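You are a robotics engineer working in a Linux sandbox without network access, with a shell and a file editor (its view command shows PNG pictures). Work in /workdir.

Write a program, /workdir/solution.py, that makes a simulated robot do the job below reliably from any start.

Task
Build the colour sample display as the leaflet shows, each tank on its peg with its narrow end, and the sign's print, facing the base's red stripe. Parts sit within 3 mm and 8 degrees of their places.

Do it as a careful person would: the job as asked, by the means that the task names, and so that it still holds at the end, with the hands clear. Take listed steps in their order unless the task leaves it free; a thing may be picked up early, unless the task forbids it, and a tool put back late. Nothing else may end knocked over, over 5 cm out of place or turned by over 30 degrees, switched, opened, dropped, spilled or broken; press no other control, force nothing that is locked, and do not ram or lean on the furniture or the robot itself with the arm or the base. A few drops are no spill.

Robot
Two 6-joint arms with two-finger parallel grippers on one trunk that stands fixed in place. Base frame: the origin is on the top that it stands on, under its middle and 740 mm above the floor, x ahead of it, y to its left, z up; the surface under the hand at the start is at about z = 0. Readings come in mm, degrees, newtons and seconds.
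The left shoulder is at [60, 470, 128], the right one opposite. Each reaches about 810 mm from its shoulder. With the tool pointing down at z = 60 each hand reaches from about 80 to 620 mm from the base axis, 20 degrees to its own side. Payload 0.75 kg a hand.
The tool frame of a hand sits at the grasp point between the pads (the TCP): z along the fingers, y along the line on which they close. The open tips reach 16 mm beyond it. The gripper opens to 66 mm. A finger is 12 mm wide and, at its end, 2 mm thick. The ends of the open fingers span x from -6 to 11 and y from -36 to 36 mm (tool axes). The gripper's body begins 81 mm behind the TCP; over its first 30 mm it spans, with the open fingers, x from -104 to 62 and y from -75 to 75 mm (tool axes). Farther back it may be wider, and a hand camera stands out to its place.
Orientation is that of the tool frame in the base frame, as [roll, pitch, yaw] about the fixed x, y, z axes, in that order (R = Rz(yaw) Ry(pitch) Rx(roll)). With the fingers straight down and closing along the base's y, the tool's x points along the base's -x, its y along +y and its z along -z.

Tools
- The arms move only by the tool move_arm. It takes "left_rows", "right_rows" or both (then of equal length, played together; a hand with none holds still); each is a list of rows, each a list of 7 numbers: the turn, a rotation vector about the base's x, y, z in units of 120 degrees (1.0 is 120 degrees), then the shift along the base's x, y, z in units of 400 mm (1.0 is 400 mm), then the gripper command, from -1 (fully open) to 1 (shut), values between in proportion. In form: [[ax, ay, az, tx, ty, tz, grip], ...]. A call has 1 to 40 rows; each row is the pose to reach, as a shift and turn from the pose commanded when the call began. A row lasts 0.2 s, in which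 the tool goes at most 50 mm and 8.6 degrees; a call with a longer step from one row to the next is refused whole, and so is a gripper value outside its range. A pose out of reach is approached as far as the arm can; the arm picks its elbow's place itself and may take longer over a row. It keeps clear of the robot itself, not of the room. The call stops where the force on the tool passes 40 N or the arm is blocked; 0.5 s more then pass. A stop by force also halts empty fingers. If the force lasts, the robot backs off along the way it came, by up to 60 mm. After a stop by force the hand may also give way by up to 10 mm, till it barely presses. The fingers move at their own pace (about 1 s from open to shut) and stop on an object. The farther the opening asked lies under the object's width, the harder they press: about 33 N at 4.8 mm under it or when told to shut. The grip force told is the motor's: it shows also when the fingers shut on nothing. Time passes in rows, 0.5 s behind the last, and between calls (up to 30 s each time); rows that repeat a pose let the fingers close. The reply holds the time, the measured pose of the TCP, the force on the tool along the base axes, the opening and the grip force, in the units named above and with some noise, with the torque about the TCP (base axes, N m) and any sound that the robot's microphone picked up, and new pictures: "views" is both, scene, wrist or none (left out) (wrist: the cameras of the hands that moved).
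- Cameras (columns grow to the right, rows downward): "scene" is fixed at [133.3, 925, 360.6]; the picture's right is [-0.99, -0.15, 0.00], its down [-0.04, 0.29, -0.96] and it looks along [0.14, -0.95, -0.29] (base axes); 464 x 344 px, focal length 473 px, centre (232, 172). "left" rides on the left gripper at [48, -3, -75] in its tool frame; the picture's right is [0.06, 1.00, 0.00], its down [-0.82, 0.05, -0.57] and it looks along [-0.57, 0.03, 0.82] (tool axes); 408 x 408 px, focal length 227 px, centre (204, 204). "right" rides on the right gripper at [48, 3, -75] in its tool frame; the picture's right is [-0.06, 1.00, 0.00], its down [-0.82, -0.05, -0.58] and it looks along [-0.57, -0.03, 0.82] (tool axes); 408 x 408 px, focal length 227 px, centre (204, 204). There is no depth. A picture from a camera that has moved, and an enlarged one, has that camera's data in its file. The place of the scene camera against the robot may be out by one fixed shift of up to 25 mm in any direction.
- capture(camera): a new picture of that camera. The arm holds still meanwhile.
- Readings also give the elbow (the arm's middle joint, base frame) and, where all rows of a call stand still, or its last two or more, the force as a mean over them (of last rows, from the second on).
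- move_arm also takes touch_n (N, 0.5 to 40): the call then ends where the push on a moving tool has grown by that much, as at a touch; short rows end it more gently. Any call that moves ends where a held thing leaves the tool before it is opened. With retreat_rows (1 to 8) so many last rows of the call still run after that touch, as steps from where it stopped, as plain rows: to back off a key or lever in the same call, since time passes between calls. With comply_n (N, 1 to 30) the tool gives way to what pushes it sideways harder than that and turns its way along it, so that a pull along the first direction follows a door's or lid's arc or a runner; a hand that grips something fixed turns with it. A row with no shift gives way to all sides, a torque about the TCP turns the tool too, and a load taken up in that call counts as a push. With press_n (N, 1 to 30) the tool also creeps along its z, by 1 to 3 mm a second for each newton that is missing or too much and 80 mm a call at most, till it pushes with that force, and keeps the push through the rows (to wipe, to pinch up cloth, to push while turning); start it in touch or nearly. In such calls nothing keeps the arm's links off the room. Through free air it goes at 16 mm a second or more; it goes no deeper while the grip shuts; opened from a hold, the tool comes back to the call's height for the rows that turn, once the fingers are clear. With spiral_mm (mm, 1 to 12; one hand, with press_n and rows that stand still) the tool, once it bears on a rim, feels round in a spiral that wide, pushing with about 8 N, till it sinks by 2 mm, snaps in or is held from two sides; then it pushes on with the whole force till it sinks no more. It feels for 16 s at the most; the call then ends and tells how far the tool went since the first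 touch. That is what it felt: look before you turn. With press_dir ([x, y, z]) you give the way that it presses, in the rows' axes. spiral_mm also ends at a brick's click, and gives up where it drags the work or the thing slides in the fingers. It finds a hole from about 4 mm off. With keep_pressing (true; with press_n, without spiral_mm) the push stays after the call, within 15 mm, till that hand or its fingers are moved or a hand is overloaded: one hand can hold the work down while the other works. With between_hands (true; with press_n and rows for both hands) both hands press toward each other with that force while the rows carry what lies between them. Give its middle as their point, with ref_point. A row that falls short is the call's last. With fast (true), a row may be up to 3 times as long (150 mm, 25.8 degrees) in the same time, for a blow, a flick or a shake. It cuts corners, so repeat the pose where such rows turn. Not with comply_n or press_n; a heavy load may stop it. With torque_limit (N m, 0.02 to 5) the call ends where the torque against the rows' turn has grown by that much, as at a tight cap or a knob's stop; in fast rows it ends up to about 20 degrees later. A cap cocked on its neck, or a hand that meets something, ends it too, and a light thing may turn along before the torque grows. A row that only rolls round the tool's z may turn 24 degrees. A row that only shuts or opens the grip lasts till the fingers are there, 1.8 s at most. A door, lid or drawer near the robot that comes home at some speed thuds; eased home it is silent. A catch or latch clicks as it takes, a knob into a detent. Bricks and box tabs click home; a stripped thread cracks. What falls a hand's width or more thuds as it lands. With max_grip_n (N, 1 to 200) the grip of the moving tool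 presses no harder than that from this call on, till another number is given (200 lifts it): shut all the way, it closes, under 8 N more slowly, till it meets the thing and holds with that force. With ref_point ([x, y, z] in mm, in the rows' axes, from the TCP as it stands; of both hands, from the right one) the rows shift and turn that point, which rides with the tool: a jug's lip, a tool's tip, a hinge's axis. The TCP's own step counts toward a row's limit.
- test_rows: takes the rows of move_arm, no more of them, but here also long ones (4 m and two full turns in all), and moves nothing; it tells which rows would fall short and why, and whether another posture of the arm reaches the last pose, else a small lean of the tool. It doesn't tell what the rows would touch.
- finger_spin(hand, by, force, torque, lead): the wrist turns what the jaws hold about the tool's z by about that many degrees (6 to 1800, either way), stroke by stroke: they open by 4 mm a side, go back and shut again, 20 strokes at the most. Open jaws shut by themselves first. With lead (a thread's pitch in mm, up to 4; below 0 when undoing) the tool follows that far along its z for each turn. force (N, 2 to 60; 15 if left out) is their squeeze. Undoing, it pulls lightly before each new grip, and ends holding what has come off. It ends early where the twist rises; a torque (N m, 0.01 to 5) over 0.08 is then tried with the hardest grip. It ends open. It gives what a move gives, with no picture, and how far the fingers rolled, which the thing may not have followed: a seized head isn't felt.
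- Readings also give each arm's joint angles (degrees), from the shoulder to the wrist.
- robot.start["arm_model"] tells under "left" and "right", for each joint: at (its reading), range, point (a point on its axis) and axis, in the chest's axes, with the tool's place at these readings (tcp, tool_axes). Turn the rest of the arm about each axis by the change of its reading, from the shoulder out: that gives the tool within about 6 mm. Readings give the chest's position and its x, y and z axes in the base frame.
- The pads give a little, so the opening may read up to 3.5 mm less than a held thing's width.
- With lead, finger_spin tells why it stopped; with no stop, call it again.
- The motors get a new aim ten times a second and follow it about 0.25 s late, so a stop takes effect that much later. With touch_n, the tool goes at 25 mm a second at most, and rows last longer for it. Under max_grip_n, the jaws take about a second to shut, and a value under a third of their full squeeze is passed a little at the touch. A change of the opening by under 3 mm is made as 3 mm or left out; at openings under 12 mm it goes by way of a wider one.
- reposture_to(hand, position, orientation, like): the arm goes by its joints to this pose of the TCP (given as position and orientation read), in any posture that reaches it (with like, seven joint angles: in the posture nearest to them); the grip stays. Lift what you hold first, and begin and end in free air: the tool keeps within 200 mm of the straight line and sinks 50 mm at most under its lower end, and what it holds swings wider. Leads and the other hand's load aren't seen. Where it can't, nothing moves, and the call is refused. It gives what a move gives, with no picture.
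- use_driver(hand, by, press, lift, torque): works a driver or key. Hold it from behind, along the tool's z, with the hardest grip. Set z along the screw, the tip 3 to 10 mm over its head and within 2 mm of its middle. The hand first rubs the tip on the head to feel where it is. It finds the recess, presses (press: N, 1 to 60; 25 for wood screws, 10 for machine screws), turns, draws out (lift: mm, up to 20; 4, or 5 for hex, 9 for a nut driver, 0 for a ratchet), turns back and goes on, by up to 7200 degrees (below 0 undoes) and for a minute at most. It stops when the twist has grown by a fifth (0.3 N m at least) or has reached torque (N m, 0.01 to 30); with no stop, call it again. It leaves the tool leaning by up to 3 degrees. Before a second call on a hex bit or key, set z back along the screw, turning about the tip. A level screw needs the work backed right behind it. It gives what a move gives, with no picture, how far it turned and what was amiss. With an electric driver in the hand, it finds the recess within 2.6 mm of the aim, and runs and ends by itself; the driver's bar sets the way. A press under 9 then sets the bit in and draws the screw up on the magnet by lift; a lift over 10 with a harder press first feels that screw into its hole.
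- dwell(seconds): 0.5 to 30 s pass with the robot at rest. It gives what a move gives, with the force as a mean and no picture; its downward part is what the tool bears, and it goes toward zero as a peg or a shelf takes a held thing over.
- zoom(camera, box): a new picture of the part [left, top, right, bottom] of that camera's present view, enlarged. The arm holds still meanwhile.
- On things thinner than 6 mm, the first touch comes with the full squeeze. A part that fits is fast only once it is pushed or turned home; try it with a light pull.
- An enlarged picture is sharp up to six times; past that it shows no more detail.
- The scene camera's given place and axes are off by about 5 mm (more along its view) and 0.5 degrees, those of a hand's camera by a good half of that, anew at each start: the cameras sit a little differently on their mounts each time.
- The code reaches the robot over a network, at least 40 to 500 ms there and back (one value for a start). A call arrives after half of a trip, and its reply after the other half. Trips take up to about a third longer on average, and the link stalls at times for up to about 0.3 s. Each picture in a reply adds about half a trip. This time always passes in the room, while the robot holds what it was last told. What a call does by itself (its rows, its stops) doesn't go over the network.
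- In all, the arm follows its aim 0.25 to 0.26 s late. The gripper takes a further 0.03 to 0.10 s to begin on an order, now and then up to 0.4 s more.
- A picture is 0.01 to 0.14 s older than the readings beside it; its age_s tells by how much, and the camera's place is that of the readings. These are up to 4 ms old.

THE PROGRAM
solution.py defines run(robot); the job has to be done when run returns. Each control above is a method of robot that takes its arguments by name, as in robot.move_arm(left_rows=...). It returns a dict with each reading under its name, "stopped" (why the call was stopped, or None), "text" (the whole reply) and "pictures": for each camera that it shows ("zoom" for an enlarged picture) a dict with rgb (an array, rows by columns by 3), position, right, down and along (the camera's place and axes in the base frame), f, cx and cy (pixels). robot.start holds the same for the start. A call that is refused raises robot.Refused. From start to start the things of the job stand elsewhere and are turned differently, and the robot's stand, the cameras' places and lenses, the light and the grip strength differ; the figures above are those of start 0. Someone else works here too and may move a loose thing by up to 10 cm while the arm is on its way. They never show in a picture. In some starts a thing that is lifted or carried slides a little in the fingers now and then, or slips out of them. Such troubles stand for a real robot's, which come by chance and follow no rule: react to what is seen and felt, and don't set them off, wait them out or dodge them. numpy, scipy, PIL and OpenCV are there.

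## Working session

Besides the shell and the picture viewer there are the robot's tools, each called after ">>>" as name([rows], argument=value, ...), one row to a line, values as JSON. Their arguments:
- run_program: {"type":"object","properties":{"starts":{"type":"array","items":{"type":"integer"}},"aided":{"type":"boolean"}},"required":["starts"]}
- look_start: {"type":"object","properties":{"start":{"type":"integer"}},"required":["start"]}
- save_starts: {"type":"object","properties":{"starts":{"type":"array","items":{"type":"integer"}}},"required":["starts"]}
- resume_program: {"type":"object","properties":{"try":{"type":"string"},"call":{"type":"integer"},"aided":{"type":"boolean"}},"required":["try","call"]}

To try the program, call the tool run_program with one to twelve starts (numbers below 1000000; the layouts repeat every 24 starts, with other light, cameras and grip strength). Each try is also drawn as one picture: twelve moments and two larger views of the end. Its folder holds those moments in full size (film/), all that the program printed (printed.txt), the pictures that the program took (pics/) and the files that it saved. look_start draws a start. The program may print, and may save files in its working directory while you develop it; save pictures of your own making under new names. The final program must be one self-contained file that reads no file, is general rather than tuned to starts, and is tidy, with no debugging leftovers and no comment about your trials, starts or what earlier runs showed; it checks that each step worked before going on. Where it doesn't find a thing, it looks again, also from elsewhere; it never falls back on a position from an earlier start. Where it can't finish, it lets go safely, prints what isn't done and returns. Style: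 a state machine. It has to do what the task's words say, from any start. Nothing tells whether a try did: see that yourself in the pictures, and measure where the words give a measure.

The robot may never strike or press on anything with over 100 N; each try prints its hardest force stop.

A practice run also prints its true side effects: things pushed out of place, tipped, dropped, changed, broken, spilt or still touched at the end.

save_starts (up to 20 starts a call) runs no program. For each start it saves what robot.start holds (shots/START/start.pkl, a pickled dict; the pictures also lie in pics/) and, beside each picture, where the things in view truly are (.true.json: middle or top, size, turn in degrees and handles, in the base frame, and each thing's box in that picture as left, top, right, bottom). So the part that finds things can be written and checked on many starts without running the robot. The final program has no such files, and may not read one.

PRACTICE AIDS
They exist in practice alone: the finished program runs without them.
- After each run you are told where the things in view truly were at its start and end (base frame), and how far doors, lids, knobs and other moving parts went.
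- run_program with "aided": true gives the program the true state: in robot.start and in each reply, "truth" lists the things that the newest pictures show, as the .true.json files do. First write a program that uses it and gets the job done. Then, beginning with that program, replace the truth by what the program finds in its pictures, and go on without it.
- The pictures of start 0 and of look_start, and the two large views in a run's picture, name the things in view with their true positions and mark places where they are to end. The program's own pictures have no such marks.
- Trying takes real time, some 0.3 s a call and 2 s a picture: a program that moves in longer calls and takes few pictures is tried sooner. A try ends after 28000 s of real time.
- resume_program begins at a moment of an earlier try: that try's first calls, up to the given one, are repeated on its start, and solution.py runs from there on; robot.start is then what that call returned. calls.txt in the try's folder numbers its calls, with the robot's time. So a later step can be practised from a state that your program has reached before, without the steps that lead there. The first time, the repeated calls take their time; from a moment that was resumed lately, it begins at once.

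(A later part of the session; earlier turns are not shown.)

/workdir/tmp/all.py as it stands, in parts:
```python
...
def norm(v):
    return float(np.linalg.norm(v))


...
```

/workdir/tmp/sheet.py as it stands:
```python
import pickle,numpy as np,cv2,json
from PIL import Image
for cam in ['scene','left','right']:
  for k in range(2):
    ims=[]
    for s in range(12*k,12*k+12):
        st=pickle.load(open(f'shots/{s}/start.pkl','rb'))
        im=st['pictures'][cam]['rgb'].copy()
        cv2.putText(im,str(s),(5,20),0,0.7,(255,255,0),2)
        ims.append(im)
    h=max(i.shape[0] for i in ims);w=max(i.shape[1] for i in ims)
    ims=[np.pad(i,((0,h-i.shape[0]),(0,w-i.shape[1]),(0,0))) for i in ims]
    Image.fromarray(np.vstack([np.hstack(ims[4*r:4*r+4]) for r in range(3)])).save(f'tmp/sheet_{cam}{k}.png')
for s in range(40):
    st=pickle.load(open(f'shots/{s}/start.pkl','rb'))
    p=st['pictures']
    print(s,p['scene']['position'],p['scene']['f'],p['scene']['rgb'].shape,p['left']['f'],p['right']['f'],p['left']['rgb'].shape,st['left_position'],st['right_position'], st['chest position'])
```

```bash
cd /workdir; cat runs/036_*/printed.txt; cat > dev/j2.py <<'E'
import numpy as np
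D={
228:"b 253 -3 94;p 251 -117 66 94;p 236 111 66 94;s 225 -4 95 -86;s 289 0 57 -86;yellow 288 27 69 94;green 284 81 69 91;blue 230 -86 107 94;purple 227 -32 107 94;black 223 22 107 94;white 220 76 107 94;sign 183 -7 132 94",
229:"b 280 34 -23;p 178 86 66 -23;p 388 -2 66 -23;s 291 60 95 -23;s 266 1 57 157;orange 241 12 69 -24;yellow 291 -10 69 -23;green 341 -30 69 -22;purple 266 71 107 -23;black 316 50 107 -23;white 366 29 107 -24;sign 307 98 132 -23",
230:"b 360 5 -21;p 258 55 66 -21;p 470 -28 66 -21;s 371 32 95 -21;s 348 -28 57 159;red 273 1 69 -21;orange 323 -18 69 -21;yellow 374 -38 69 -22;green 424 -57 69 -21;purple 346 42 107 -20;black 397 22 107 -21;white 447 2 107 -20;sign 386 71 132 -21",
231:"b 272 -20 63;p 212 -117 66 63;p 316 85 66 63;s 304 -37 57 -117;s 247 -8 95 63;red 267 -109 69 64;orange 291 -61 69 62;yellow 316 -13 69 63;green 341 35 69 63;blue 209 -79 107 62;purple 234 -31 107 63;black 259 17 107 63;white 284 64 107 63;sign 209 12 132 63",
232:"b 276 -3 48;p 193 -82 66 48;p 345 88 66 48;s 255 15 95 -132;s 303 -28 57 48;red 248 -87 69 47;orange 284 -47 69 47;yellow 321 -7 69 49;blue 201 -45 107 46;purple 237 -6 107 48;black 273 34 107 48;white 309 75 107 49;sign 224 44 132 48",
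233:"b 294 31 -80;p 282 144 66 -80;p 323 -80 66 -80;s 322 35 95 -80;s 259 24 57 -80;red 244 104 69 -80;orange 254 51 69 -81;yellow 263 -3 69 -80;green 273 -56 69 -80;blue 307 115 107 -80;purple 317 62 107 -80;black 327 9 107 -80;white 337 -45 107 -80;sign 363 42 132 -80",
234:"b 358 -23 -85;p 357 92 66 -85;p 378 -135 66 -85;s 386 -20 95 95;s 323 -26 57 95;red 316 55 69 -85;orange 321 1 69 -85;yellow 326 -53 69 -83;green 331 -106 69 -84;blue 379 60 107 -85;purple 384 7 107 -84;black 388 -47 107 -85;white 394 -100 107 -85;sign 428 -17 132 -85",
235:"b 213 -19 -82;p 206 95 66 -82;p 239 -131 66 -82;s 178 -25 57 98;s 241 -15 95 98;red 167 56 69 -83;orange 175 2 69 -82;yellow 182 -51 69 -82;green 190 -104 69 -82;blue 230 65 107 -82;purple 237 12 107 -81;black 245 -42 107 -83;white 253 -95 107 -82;sign 282 -9 132 -82",
236:"b 242 7 163;p 349 -35 66 163;p 131 30 66 163;s 234 -21 95 164;s 253 40 57 163;red 331 17 69 164;orange 279 32 69 164;yellow 227 48 69 162;green 176 64 69 163;blue 312 -43 107 163;purple 260 -28 107 163;black 208 -13 107 163;white 157 3 107 162;sign 221 -61 132 163",
237:"b 377 57 84;p 356 -56 66 84;p 381 170 66 84;s 350 60 95 83;s 414 52 57 84;red 405 -28 69 83;orange 411 25 69 83;yellow 417 78 69 82;blue 341 -21 107 83;purple 347 33 107 84;black 353 86 107 84;white 359 140 107 84;sign 308 63 132 83",
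238:"b 276 61 0;p 162 70 66 0;p 390 69 66 0;s 277 89 95 180;s 276 24 57 180;orange 249 24 69 -2;yellow 303 24 69 1;green 357 24 69 0;purple 249 89 107 0;black 303 88 107 0;white 358 88 107 0;sign 276 131 132 0",
239:"b 326 -53 -89;p 334 61 66 -89;p 336 -167 66 -89;s 355 -52 95 -89;s 290 -53 57 90;red 290 27 69 -89;orange 290 -27 69 -88;yellow 291 -80 69 -92;green 291 -134 69 -89;blue 354 28 107 -89;purple 355 -25 107 -89;black 355 -79 107 -89;white 356 -133 107 -89;sign 396 -50 132 -89"}
W={'p':[(-114,9,66),(114,9,66)],'s':[(0,-36,57),(0,28,95)],'sign':[(0,70,132)]}
for row,y,z in(('blue purple black white',28,107),('red orange yellow green',-36,69)):
    for c,x in zip(row.split(),(-81,-27,27,81)): W[c]=[(x,y,z)]
for s,t in D.items():
    it=[x.split() for x in t.split(';')];bx,by,a=map(float,it[0][1:]);c,n=np.cos(np.radians(a)),np.sin(np.radians(a));out=[]
    for k,x,y,z,w in it[1:]:
        d=np.array([float(x)-bx,float(y)-by]);p=np.array([c*d[0]+n*d[1],-n*d[0]+c*d[1],float(z)]);m=180 if k=='s' else 360
        out.append((round(min(np.linalg.norm(p-q) for q in W[k]),1),abs((float(w)-a+m/2)%m-m/2),k))
    print(s,'worst mm',max(out)[::2],'worst deg',max(o[1] for o in out),'unlisted',[k for k in W if k not in [i[0] for i in it]])
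E
python3 dev/j2.py; cat dev/sheet.py
```

```text
228 worst mm (np.float64(1.1), 'yellow') worst deg 3.0 unlisted ['red', 'orange']
229 worst mm (np.float64(1.0), 'white') worst deg 1.0 unlisted ['blue', 'red']
230 worst mm (np.float64(1.8), 'black') worst deg 1.0 unlisted ['blue']
231 worst mm (np.float64(1.4), 'blue') worst deg 1.0 unlisted []
232 worst mm (np.float64(1.8), 'black') worst deg 2.0 unlisted ['green']
233 worst mm (np.float64(1.7), 'white') worst deg 1.0 unlisted []
234 worst mm (np.float64(2.0), 'green') worst deg 2.0 unlisted []
235 worst mm (np.float64(1.6), 'orange') worst deg 1.0 unlisted []
236 worst mm (np.float64(1.8), 'p') worst deg 1.0 unlisted []
237 worst mm (np.float64(2.5), 'yellow') worst deg 2.0 unlisted ['green']
238 worst mm (np.float64(1.4), 'white') worst deg 2.0 unlisted ['blue', 'red']
239 worst mm (np.float64(1.8), 'sign') worst deg 3.0 unlisted []
"""sheet of a plain run's pictures between two times: python3 dev/sheet.py RUNDIR T0 T1 [step]"""
import sys,glob
from PIL import Image,ImageDraw
r=sys.argv[1];t0,t1=map(float,sys.argv[2:4]);step=int(sys.argv[4]) if len(sys.argv)>4 else 1
calls=[l.split() for l in open(f'runs/{r}/calls.txt')];calls=[(int(c[0]),float(c[1])) for c in calls if c[3] in('capture','zoom')]
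fs=sorted(glob.glob(f'runs/{r}/pics/*.png'),key=lambda f:int(f.split('/')[-1].split('_')[0]));fs=[f for f in fs if int(f.split('/')[-1].split('_')[0])>0]
print(len(calls),len(fs),fs[:3],fs[-2:])
P=[(c,f) for c,f in zip(calls[-len(fs):],fs) if t0<=c[1]<=t1][::step];per=6 if len(P)<=30 else 8;w=1560//per
S=Image.new('RGB',(w*per,w*((len(P)+per-1)//per)))
for i,(c,f) in enumerate(P):
    im=Image.open(f).convert('RGB').resize((w,w));ImageDraw.Draw(im).text((3,3),f'{c[0]} {c[1]:.0f}s '+f.split('/')[-1],fill='yellow');S.paste(im,(w*(i%per),w*(i//per)))
S.save('tmp/sheet.png')
```

View /workdir/runs/036_start234/film.png

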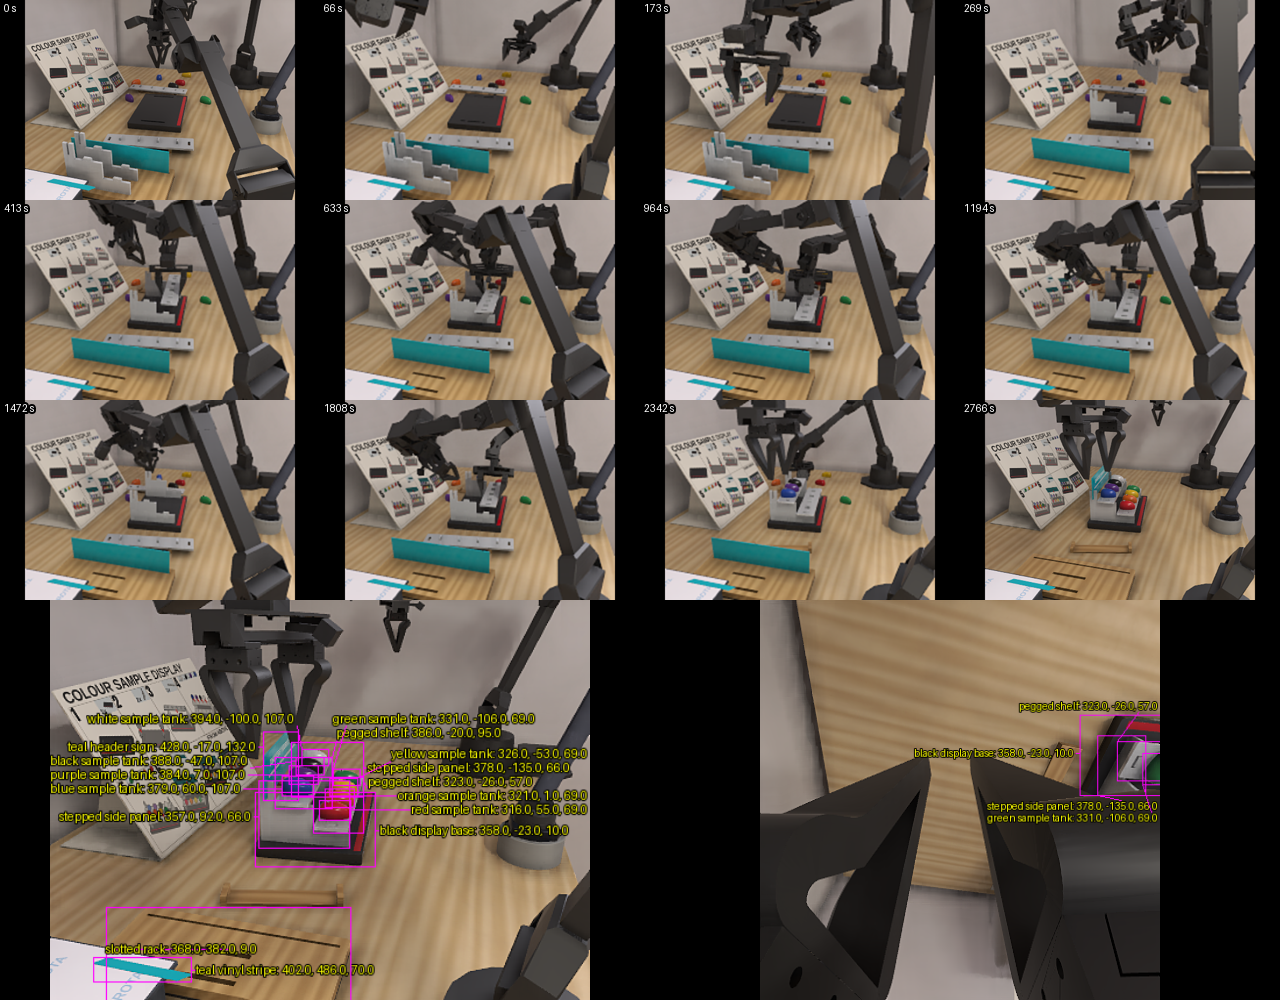

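```bash
cd /workdir; python3 dev/sheet.py 036_start234 330 520; cat src/j_gauge.py
```

```text
469 469 ['runs/036_start234/pics/002_left.png', 'runs/036_start234/pics/005_left.png', 'runs/036_start234/pics/008_left.png'] ['runs/036_start234/pics/2025_zoom.png', 'runs/036_start234/pics/2026_zoom.png']


# ----------------------------------------------------------------------------------------------
# Gauging a part against the display. Turns and shifts are given as (degrees, mm).
# ----------------------------------------------------------------------------------------------
PLAY = {BASE: (0, 0), PANEL: ((0.15, 1, 0.5), (0.5, 0.5, 0.2)), SHELF: ((0.5, 0.1, 0.25), (0.6, 0.6, 0.2))}
DRIFT, CAMERA_PLAY = ((0.02, 0.02, 0.2), (0.7, 0.7, 0.05)), (0.2, 1.0)
SIGN_ENDS = [grid((x - 40, x + 40), (-20, 20), (-30, 72)) for x in SLOTS]


class Gauging:
    """The part's fit and its place as one camera sees them, and how far the part's key points are from theirs.

    Tabs and pegs centre a part that is down on them, and the frame sways with the hand. Only the sign can be down
    and yet adrift along its slots. It may be let go a little high, as it then drops home in them.
    """

    def __init__(self, part, fit, place):
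        keys = FITTINGS[part.shape].keys
        offsets = apply(inv(place) @ fit.T, keys) - keys
        self.fit, self.T, self.place = fit, fit.T, place
        self.lowest, self.height = np.sort(offsets[:, 2])
        self.aside, self.turn = np.linalg.norm(offsets[:, :2], axis=1).max(), norm(difference(fit.T, place)[:3])
        self.adrift = abs(offsets[0, 0]) * (part.shape is SIGN)
        self.highest = 4.3 if part.shape is SIGN and part.holder is not None else 2.8

    def home(self, allowance=0.0):
        return max(self.height - self.highest, self.adrift - 1.2) < allowance and self.aside < 7 and self.turn < 7

    def slid_home(self, height):
        """The part's pose once it is moved, in the plane of its slots only, to that height over its place."""
        x = difference(inv(self.place) @ self.T, np.eye(4))
        return self.place @ nudge(pose(height * Z), x * (1, 0, 1, 0, 1, 0))


class Gauge:
    def __init__(self, cell):
        self.cell = cell

    def frame(self, part):
        """The base, panels and shelves that stand round the part: the things, and their bodies."""
        cell = self.cell
        things = [thing for thing in cell.panels + cell.shelves if thing.seated and thing is not part]
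        slots = [x for x in SLOTS if all(thing.place[0, 3] != x for thing in things)]
        return [cell.base] + things, [(base_shape(slots), cell.base.T)] + [thing.body for thing in things]

    def post_observer(self, arm, part, place, worker):
        """Takes a free arm to where its camera best shows the part at its place. False if there is no such spot."""
        def worth(camera):
            way = unit(camera.eye - keys.mean(0))
            errors = [pose_error(camera, shape, T, others + [(part.shape, above)] + frame, keys, across)
                      for shape, T in [(part.shape, above)] + bearers]
            beside_own = norm(np.cross(way, unit(own_eye - keys.mean(0)))) if part.shape is TANK else 1
            return np.clip(2 * way[2], 0.05, 1) ** 3 * beside_own / (0.3 + norm(errors)) ** 2

        cell, fitting = self.cell, FITTINGS[part.shape]
        things, frame = self.frame(part)
        above, others = shifted(place, (fitting.depth + 10) * Z), cell.bodies(part, *things)
        own_eye = arm.other.camera_at(worker[-1])[:3, 3]
        keys, across = apply(above, fitting.keys), np.diag(fitting.weights) @ place[:3, :3].T
        bearers = [frame[k] for k in set(nearest_bodies(apply(place, fitting.keys), frame))]
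        arm.set_opening(MAX_OPENING)
        qs = cell.viewpoints(arm, keys.mean(0)[None], (230, 430), 120)
        for q in worker if len(qs) else []:
            qs = qs[gaps(arm.spheres(qs, MAX_OPENING), arm.other.bodies(q), 60.0) > 2 * MARGIN]
        return cell.go_to_best(arm, qs[:60], worth)

    def look(self, part, arms):
        """These arms' views of the part and of what stands round it, and free hands' close-ups of a sign's ends."""
        cell, (shape, T) = self.cell, part.body
        nearby = np.vstack([apply(P, body.skin) for body, P in self.frame(part)[1]])
        nearby = nearby[np.linalg.norm(nearby - apply(T, shape.middle), axis=1) < (110 if shape is TANK else 220)]
        views = [cell.look(arm, np.vstack([round_about(part, 8), nearby])) for arm in arms]
        ends = [apply(T, end) for end in SIGN_ENDS if shape is SIGN]
        return views + [cell.look(view.arm, end) for view in views for end in ends
                        if view.arm.part is None and view.sees(end).mean() > 0.4]

    def gauge(self, part, place, views, spread):
        """Fits the part and the display together, and follows the display if it has shifted a little.

        What may be off: the part by its spread, the display, each piece of it, and each camera. A part that is held
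        goes with the first view's camera.
        """
        def pieces(part_pose):
            return [(view, *body, [(shape, part_pose), *frame[:k], *frame[k + 1:], *others], drift + plays[k] - camera)
                    for view, camera in shots for k, body in enumerate(frame)]

        cell, (shape, T), arms = self.cell, part.body, list(dict.fromkeys(view.arm for view in views))
        (things, frame), base, centre = self.frame(part), cell.base.T, T[:3, 3]
        others, origin = cell.bodies(part, *things), pose(centre)
        spreads = [spread, play(origin, *DRIFT, base),
                   *(play(origin, *PLAY[thing.shape], thing.T) for thing in things),
                   *(play(origin, *CAMERA_PLAY, view.T) for view in views[:len(arms)])]
        (own, drift), plays, cameras = np.split(np.eye(len(spreads)), [2, 2 + len(things)])
        carrier = drift if part.holder is None else cameras[0]
        shots = [(view, cameras[arms.index(view.arm)]) for view in views]

        x, whole = np.zeros((len(spreads), 6)), Group([(body, inv(base) @ P) for body, P in frame])
        for arm, camera in zip(arms, cameras):
            fit = locate([view for view in views if view.arm is arm], whole, base, play(base, 0.3, 1.8, origin),
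                         [(shape, T)] + others, 0.7)
            if fit.quality < 0.4 and fit.score < -30:
                raise DisplayMoved('the display is not where it was')
            x -= np.outer(camera, difference(fit.T @ inv(base) @ origin, origin))
        x = relate(pieces(T), spreads, x, centre, (3, 2))[0]

        carried = motion(carrier @ x, centre) @ T
        fit = locate_widely([view.moved(motion(camera @ x, centre)) for view, camera in shots],
                            shape, carried, spread, frame + others)
        x[0] = difference(fit.T, carried)
        spreads[0] = spread * max(0.5, np.sqrt(x[0] @ information_of(spread) @ x[0]) / 2)
        sightings = [(view, shape, T, frame + others, own + carrier - camera) for view, camera in shots]
        x, covariance, agreements = relate(sightings + pieces(fit.T), spreads, x, centre, (3, 2, 2))

        keys = apply(place, FITTINGS[shape].keys)
        ends = np.array([apply(motion((drift + plays[k] - cameras[0]) @ x, centre), key)
                         for key, k in zip(keys, nearest_bodies(keys, frame))])
        yaw = np.cross(unit(keys[1] - keys[0]), unit(ends[1] - ends[0]))[2] / RAD
        cell.move_display(motion(drift @ x, centre) @ base)
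        fit = Fit(motion((own + carrier - cameras[0]) @ x, centre) @ T, covariance[:6, :6],
                  np.concatenate(agreements[:len(views)]))
        return Gauging(part, fit, motion(np.r_[yaw * Z, (ends - keys).mean(0)], keys.mean(0)) @ place)

    def confirm(self, part, arms):
        """Whether these arms' cameras show a part that no hand holds at home. Its pose is brought up to date."""
        def gauged(turn, shift):
            part.T = place = self.cell.base.T @ part.place
            return self.gauge(part, place, views, play(place, turn, shift, place))

        part.T, part.seated = self.cell.base.T @ part.place, False
        views = self.look(part, arms)
        seen = gauged((1, 1, 2), (3 if part.shape is SIGN else 1.5, 1, 0.5))
        if seen.fit.quality < 0.6 or not seen.home(0.8):
            free = gauged(4, 3)
            seen = free if free.fit.quality > seen.fit.quality + 0.1 or not seen.home(0.8) else seen
        part.seated = seen.fit.quality > 0.45 and seen.home(0.8)
        part.T = self.cell.base.T @ part.place if part.seated else seen.T
        return part.seated


def nearest_bodies(points, bodies):
    return np.argmin([shape.distances(apply(inv(T), points)) for shape, T in bodies], 0)


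def locate_widely(views, shape, T, spread, others=()):
    """The shape's fit within the spread, or beyond it if the fit there is clearly better."""
    fit = locate(views, shape, T, spread, others, 0.72)
    if fit.quality < 0.7 or fit.weakest < 0.3:
        wider = locate(views, shape, T, 3 * spread, others, 0.9)
        if wider.quality + 0.1 * wider.weakest > fit.quality + 0.1 * fit.weakest + 0.08:
            return wider
    return fit
```

View /workdir/tmp/sheet.png

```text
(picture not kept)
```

```bash
cd /workdir; grep -n "def seat" -A95 src/k_hands.py; grep -n "def settle" -B22 -A55 src/d_arm.py
```

```text
132:    def seat(self, part, place):
133-        """Puts the part in, gauging it against the display on the way, and lets go once it is home."""
134-        def tool_at(height, aside=0):
135-            return shifted(seen.place @ arm.grasp, cell.base.T[:3, :3] @ (fitting.approach(height) + aside))
136-
137-        def gauged():
138-            self.check_grip(arm)
139-            views, spread = self.gauge.look(part, arms), expect_slide(part)
140-            gauging = self.gauge.gauge(part, cell.base.T @ spot, views, spread)
141-            if gauging.fit.quality < 0.45 or gauging.fit.found < 15:
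142-                raise BadHold('the part does not show in the hand')
143-            arm.grasp = inv(gauging.T) @ arm.tool
144-            return gauging
145-
146-        def post_observer():
147-            stages = [arm.joints_for(shifted(place @ arm.grasp, height * Z)) for height in (HOVER, 0)]
148-            if len(arms) == 1 and self.gauge.post_observer(arm.other, part, place, stages):
149-                arms.append(arm.other)
150-
151-        cell, arm, fitting = self.cell, part.holder, FITTINGS[part.shape]
152-        arms, spot, depth = [arm], inv(cell.base.T) @ place, fitting.depth
153-        self.reach(arm, shifted(place @ arm.grasp, cell.base.T[:3, :3] @ fitting.approach(HOVER)))
154-        if part.shape is not TANK:
155-            post_observer()
156-        seen = gauged()
157-        for attempt in range(SEATING_TRIES):
158-            self.check_room(part, place, present_hold(arm))
159-            arm.way_out = tool_at(HOVER)
160-            arm.go(tool_at(depth + 14), 0.5)
161-            if attempt == 1:
162-                post_observer()
163-            seen, aside = gauged(), (attempt > 1) * cell.rng.normal(0, 0.9, 3) * (part.shape is not SIGN, 1, 0)
164-            keys = apply(inv(arm.grasp), fitting.keys)
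165-            arm.settle(tool_at(depth + 2.5, aside), keys, Z, 0.9)
166-            arm.press(tool_at(0 if depth < 15 else depth - 8, aside), keys)
167-            seen = gauged()
168-            for _ in range(4):
169-                if seen.home() or seen.height > depth - 3.5 or seen.aside > 8:
170-                    break
171-                keys = apply(inv(arm.grasp), fitting.keys)
172-                if part.shape is SIGN and seen.height < 8:
173-                    arm.settle(seen.slid_home(0.8) @ arm.grasp, keys, Z, 0.6, touching=True)
174-                else:
175-                    arm.press(tool_at(6 * (part.shape is SIGN)), keys)
176-                seen = gauged()
177-            if seen.home():
178-                break
179-            arm.go(shifted(arm.tool, (depth + 2 - min(seen.lowest, depth - 3)) * Z), 0.3)
180-        else:
181-            raise BadHold('the part does not go in')
182-        self.let_go(arm)
183-        self.withdraw(arm)
184-        if not self.gauge.confirm(part, arms):
185-            raise Setback('the part is not home')
248-            turn = difference(T, self.tool)[:3]
249-            T = motion(np.r_[turn * min(MOST_TURN / norm(turn) - 1, 0), 0, 0, 0], apply(T, keys).mean(0)) @ T
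250-        now = measure(self.tool)
251-        J = np.array([(measure(P) - now) / 0.01 for P in self.tool_at(self.q + 0.01 * np.eye(6))]).T
252-        slack, free = self.aim - self.resting_aim(self.q), np.ones(6, bool)
253-        for _ in range(3):
254-            step = np.linalg.solve(J.T @ J * np.outer(free, free) + 0.1 * np.eye(6), free * (J.T @ (measure(T) - now)))
255-            free &= (step * slack >= 0) | (abs(step) * np.linalg.norm(J, axis=0) > 0.4)
256-        step = step * free * min(1, 5 / (abs(step).max() + 1e-9))
257-        step += np.sign(step) * np.maximum(FRICTION - slack * np.sign(step), 0)
258-        if touching:
259-            step += np.clip(slack, -MOST_SLACK, MOST_SLACK) - slack
260-        self.send(self.rows_through(np.array([self.aim, self.aim + step]), 0.25))
261-        if not touching:
262-            rest = self.resting_aim(self.q)
263-            self.aim = np.clip(self.aim, rest - 1.5 * FRICTION, rest + 1.5 * FRICTION)
264-
265-    def misses(self, T, keys, up):
266-        """How far the key points are aside from where T has them, as vectors, and how far above."""
267-        errors = apply(self.tool, keys) - apply(T, keys)
268-        return errors - np.outer(errors @ up, up), (errors @ up).mean()
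269-
270:    def settle(self, T, keys, up, tolerance, touching=False):
271-        """Creeps down onto T, against the direction up, or until it is borne. Returns how far off the keys end."""
272-        free = max(self.force @ up, 3)
273-        for steps_left in range(9, -1, -1):
274-            aside, above = self.misses(T, keys, up)
275-            aside = np.linalg.norm(aside, axis=1).max()
276-            there = aside < tolerance * (1 + 0.4 * (steps_left < 5)) and -2.5 < above < 1.5
277-            if there or not steps_left or self.force @ up > free + PRESS_FORCE:
278-                return max(aside, abs(above))
279-            height = max(above - max(2, 0.55 * above), 0 if aside < 1.5 * tolerance else 1.2)
280-            self.creep(shifted(T, height * up), keys, touching)
281-
282-    def press(self, T, keys):
283-        """Creeps down to T until something bears the hand, giving way to what guides it from the side."""
284-        first, free, stalls = self.misses(T, keys, Z)[1], np.clip(self.force[2], 3, 7), 0
285-        for _ in range(16):
286-            aside, above = self.misses(T, keys, Z)
287-            if above < -1.5 or stalls == 2 or self.force[2] > free + PRESS_FORCE:
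288-                break
289-            inside = first - above > 5
290-            given = inside * aside.mean(0) / max(norm(aside.mean(0)), 1)
291-            self.creep(shifted(T, given + max(above - (3.5 if inside else 2.2), -2.5) * Z), keys, touching=True)
292-            borne = above - self.misses(T, keys, Z)[1] < 0.6 and self.force[2] > free + TOUCH_FORCE
293-            stalls = stalls + 1 if borne else 0
294-
295-    def relax(self):
296-        """Takes the push off whatever the hand bears on."""
297-        rest = self.resting_aim(self.q)
298-        self.send(self.rows_through(np.array([self.aim, np.clip(self.aim, rest - FRICTION, rest + FRICTION)]), 0.25))
299-
300-    def set_opening(self, opening):
301-        grip = float(np.clip(1 - 2 * opening / MAX_OPENING, -1, 1))
302-        if grip != self.grip:
303-            self.grip = grip
304-            self.send(self.aim[None])
305-
306-    def grips(self, width):
307-        """Whether the shut fingers have something of that width between them."""
308-        return self.grip == 1 and abs(self.opening + 1 - width) < min(0.47 * width, 3.5)
309-
310-
311-def hand_bodies(tool, opening):
312-    mirror = np.diag([1.0, -1, 1])
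313-    return [(ONE_FINGER, tool @ pose(side * opening / 2 * Y, R)) for side, R in ((-1, mirror), (1, np.eye(3)))] + [
314-        (HAND_BODY, tool)]
315-
316-
317-def hand_spheres(opening, load=None):
318-    points = np.vstack(fingers_at(opening, FINGER_SKIN) + ([] if load is None else [load]))
319-    return np.vstack([HAND_SPHERES, np.c_[points, np.zeros(len(points))]])
320-
321-
322-def placed(poses, spheres):
323-    radii = np.broadcast_to(spheres[:, 3:], (len(poses), len(spheres), 1))
324-    return np.concatenate([apply(poses, spheres[:, :3]), radii], 2)
325-
```

```bash
cd /workdir; ls runs/036_start234/film; python3 - <<'E'
from PIL import Image
d='runs/036_start234/'
S=Image.new('RGB',(1560,1040))
for i,n in enumerate(['212_right','225_right','241_right']):
    S.paste(Image.open(d+f'pics/{n}.png').convert('RGB').crop((100,170,300,370)).resize((520,520),Image.BICUBIC),(520*i,0))
for i,n in enumerate(['213_left','226_left','242_left']):
    S.paste(Image.open(d+f'pics/{n}.png').convert('RGB').crop((40,0,400,180)).resize((520,260),Image.BICUBIC),(520*i,520))
import glob
for i,f in enumerate(sorted(glob.glob(d+'film/*'))[4:7]):
    im=Image.open(f).convert('RGB');w,h=im.size;S.paste(im.crop((int(.3*w),int(.38*h),int(.8*w),int(.72*h))).resize((520,260),Image.BICUBIC),(520*i,780))
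S.save('tmp/p1.png')
E
python3 dev/sheet.py 036_start234 520 2000 4; sed -n 1,131p src/k_hands.py; grep -n "FITTINGS = " -B22 -A22 src/*.py | cut -d- -f3-
```

```text
00_0s.png
01_66s.png
02_173s.png
03_269s.png
04_413s.png
05_633s.png
06_964s.png
07_1194s.png
08_1472s.png
09_1808s.png
10_2342s.png
11_2766s.png
469 469 ['runs/036_start234/pics/002_left.png', 'runs/036_start234/pics/005_left.png', 'runs/036_start234/pics/008_left.png'] ['runs/036_start234/pics/2025_zoom.png', 'runs/036_start234/pics/2026_zoom.png']


# ----------------------------------------------------------------------------------------------
# Handling: picking a part up, passing it on, and seating it. A step that doesn't work raises a Setback.
# ----------------------------------------------------------------------------------------------
PAD_KEYS = PAD + np.outer((-12, 12), X)
SKEW_IN_FINGERS = {PANEL: (0.6, 0.5), SIGN: (0.5, 0.5), SHELF: (2.5, 0.5), TANK: (2, 3)}
SEATING_TRIES = 7


def squared(hold, grasp):
    """The grasp as flat pads allow it: the hold's own, slid and turned in their plane only."""
    slide = pose(-PAD) @ inv(hold.grasp) @ grasp @ pose(PAD)
    turn = ry(np.degrees(np.arctan2(slide[0, 2], slide[2, 2])))
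    return hold.grasp @ pose(PAD + slide[:3, 3] * (1, 0, 1), turn) @ pose(-PAD)


def expect_slide(part, turn=0.0, shift=0.0):
    """Sets the held part square between the pads, and returns how it may have slid there, with some more play."""
    arm, (roll, yaw) = part.holder, SKEW_IN_FINGERS[part.shape]
    arm.grasp = squared(arm.hold, arm.grasp)
    return play(part.body[1], np.array([roll, 5, yaw]) + turn, np.array([3.5, 0.6, 3.5]) + shift, arm.tool @ pose(PAD))


def find_in_hand(part, view, spread):
    """Whether the view shows the held part within the spread. If so, the grasp on it is brought up to date."""
    fit = locate_widely([view], *part.body, spread)
    if fit.quality > 0.48:
        part.holder.grasp = inv(fit.T) @ part.holder.tool
    return fit.quality > 0.48


class Hands:
    def __init__(self, cell, scout, planner):
        self.cell, self.scout, self.planner, self.gauge = cell, scout, planner, Gauge(cell)

    def reach(self, arm, tool):
        """Travels to a pose from which close work begins, and to which the hand goes back after it."""
        if not self.cell.travel(arm, arm.joints_for(tool)):
            raise Setback('no free way')
        arm.way_out = tool

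    def withdraw(self, arm):
        way_out, arm.way_out = arm.way_out, None
        if way_out is not None:
            arm.go(way_out, 0.5)

    def close_on(self, part, T, hold, tool, up):
        """Brings the open fingers in along -up to the tool pose and shuts them on the part at T."""
        arm = hold.arm
        arm.go(shifted(tool, 9 * up), 0.5)
        if arm.settle(tool, PAD_KEYS, up, 1.4) > 4.5:
            raise Setback('the fingers did not get round the part')
        arm.set_opening(0)
        if not arm.grips(hold.width):
            raise Setback('the fingers did not shut on the part')
        arm.part, arm.hold, arm.grasp, part.holder = part, hold, squared(hold, inv(T) @ arm.tool), arm

    def let_go(self, arm):
        arm.relax()
        part, arm.part = arm.part, None
        if part.holder is arm:
            part.T, part.holder = part.body[1], None
        arm.set_opening(opening_for(arm.hold.width))

    def check_grip(self, arm):
        if not arm.grips(arm.hold.width):
            raise Setback('the part has left the fingers')

    def check_room(self, part, T, hold):
        if not self.planner.suits(part, T, hold):
            raise Setback('the part has shifted too far for this hold')

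    def pick(self, part, hold):
        arm, fallen = hold.arm, self.scout.wary and part.shape is SHELF
        arm.set_opening(opening_for(hold.width))
        for _ in range(3):
            planned, tool = part.T, off_the_table(part.T @ hold.grasp, hold.width)
            self.reach(arm, shifted(tool, HOVER * way_in(tool)))
            view = self.cell.look(arm, round_about(part, 12))
            if not self.scout.recognise(part, view, [planned], lambda T: 0.6 * part.kind.spread(T), fallen):
                raise Setback('the part is not where it was')
            if norm(difference(part.T @ hold.grasp, planned @ hold.grasp)) < 10:
                break
            self.check_room(part, part.T, hold)
        tool = off_the_table(part.T @ hold.grasp, hold.width)
        arm.way_out = shifted(tool, HOVER * way_in(tool))
        self.close_on(part, part.T, hold, tool, way_in(tool))
        part.source, arm.way_out = part.T, shifted(tool, HOVER * Z)
        arm.go(shifted(tool, 20 * Z), 0.3)
        self.withdraw(arm)
        self.check_grip(arm)

    def hand_over(self, part, meeting, take):
        """The taker first looks from aside, since on its way in it sees a flat part only edge-on."""
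        giver, taker = part.holder, take.arm
        self.reach(giver, meeting @ giver.grasp)
        giver.way_out = None
        view = self.scout.look_closely(taker, part)
        known = view is not None and find_in_hand(part, view, expect_slide(part, 0.5, 1.5))
        taker.set_opening(opening_for(take.width))
        self.check_grip(giver)
        self.reach(taker, part.body[1] @ take.grasp @ pose(-HOVER * Z))
        spread = play(part.body[1], 0.8, 2) if known else expect_slide(part, 0.5, 1.5)
        if not find_in_hand(part, self.cell.look(taker, round_about(part, 12)), spread):
            raise Setback('the part does not show in the other hand')
        tool = part.body[1] @ take.grasp
        spheres = placed(tool[None], hand_spheres(opening_for(take.width)))
        if gaps(spheres, giver.bodies())[0] < 4 or taker.room(tool) < 1:
            raise Setback('the part has slid too far for this hold')
        taker.way_out = tool @ pose(-HOVER * Z)
        self.close_on(part, tool @ inv(take.grasp), take, tool, -tool[:3, 2])
        taker.way_out, giver.way_out = None, giver.tool @ pose(-HOVER * Z)
        self.let_go(giver)
        self.withdraw(giver)
        self.check_grip(taker)

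    def set_down(self, part, spot):
        arm = part.holder
        self.reach(arm, shifted(spot @ arm.grasp, HOVER * Z))
        self.check_grip(arm)
        find_in_hand(part, self.cell.look(arm, round_about(part, 10)), expect_slide(part))
        arm.grasp = squared(arm.hold, arm.grasp)
        self.check_room(part, spot, present_hold(arm))
        tool = off_the_table(spot @ arm.grasp, arm.hold.width)
        arm.go(shifted(tool, 10 * Z), 0.4)
        arm.press(shifted(tool, -2 * Z), PAD_KEYS)
        self.let_go(arm)
        part.T = spot
        self.withdraw(arm)

        R = upright(yaw, lean, roll)
        dip = ((tips - PAD) @ R[2]).min() + TIP - PAD[2]
        poses.append(pose(point - frame @ (R @ PAD + dip * Z), frame @ R))
        askew = abs(lean) / 18 if shape is SHELF else ((lean + 8) / 35) ** 2
        along, _, above = (point - balance) @ frame / 40
        costs.append(cost + abs(roll) / 4 + askew + along ** 2 + max(above, 0))
    free = gaps(placed(np.array(poses), HAND_SPHERES), [(shape, np.eye(4))]) > 5
    return Holds(width, cost == 0, poses, np.where(free, costs, np.inf))


class Fitting:
    """How a shape is put in: its holds (the first for that), how deep it goes, and the points that have to meet."""

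    def __init__(self, holds, depth, keys, weights=(1, 1, 0.3), aside=0.0):
        self.holds, self.depth, self.keys = holds, depth, np.array(keys, float)
        self.weights, self.aside = weights, aside

    def approach(self, height):
        """The shift from the place at this height on the way in, in the base's axes."""
        return np.array([0, -self.aside * np.clip((height - self.depth - 4) / 10, 0, 1), height])


src/i_plan.py:97:FITTINGS = {
    PANEL: Fitting([pinches(PANEL, 6, [rz(90)], PANEL_PINCHES, range(-75, 76, 15)),
                    pinches(PANEL, 6, [rz(90)], [(0, 61, 87)], range(-60, 61, 15), cost=1),
                    pinches(PANEL, 30, ry([-90, 90]) @ rz([-90, 90]), [(0, -64, 15)], range(-30, 31, 15), cost=1),
                    pinches(PANEL, 24, ry([-90, 90]), [(0, 61, 84)], range(-30, 31, 15), cost=2)],
                   13, [(0, -41, -13), (0, 39, -13)]),
    SHELF: Fitting([pinches(SHELF, 56, [np.eye(3)], SHELF_PINCHES - 4.5 * Z, range(-45, 46, 15)),
                    pinches(SHELF, 56, [np.eye(3)], SHELF_PINCHES - 8 * Z, range(-30, 31, 15), (-6, 6)).rated(4),
                    pinches(SHELF, 56, [rx(180)], SHELF_PINCHES - Z, range(-45, 46, 15), cost=1)],
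                   8, [(-114, 0, -6), (114, 0, -6)], aside=7),
    SIGN: Fitting([pinches(SIGN, 3, [np.eye(3)], grid((-100, -70, -35, 0, 35, 70, 100), [0], [44]),
                           range(-60, 61, 15))], 28, [(-114, 0, 0), (114, 0, 0)], (1, 0.6, 0.4)),
    TANK: Fitting([pinches(TANK, 29.5, [rz(90)], [(0, 8, 7)], range(-50, 51, 10)),
                   pinches(TANK, 29.5, [rz(90)], [(0, 8, 7)], range(-45, 46, 15), (-22, -12, 12, 22), cost=1),
                   pinches(TANK, 52, ry([0, 90, -90, 180]), [(0, 0, 7)], range(-49, 50, 7), cost=4),
                   *(pinches(TANK, width, ry(sides) @ rz(90 + skew), [(0, 8, 12)], range(-45, 46, 15), cost=cost)
                     for width, sides in ((28, (90, 270)), (31, (135, 180, 225)))
                     for skew, cost in ((-25, 3), (0, 1), (25, 3)))],
                  8.4, [(0, -8, 0), (0, 8, 0)])}


def pairings(part, gives, takes):
    """The cost of each of the first holds against each hold by which the other hand may take the part over."""
```

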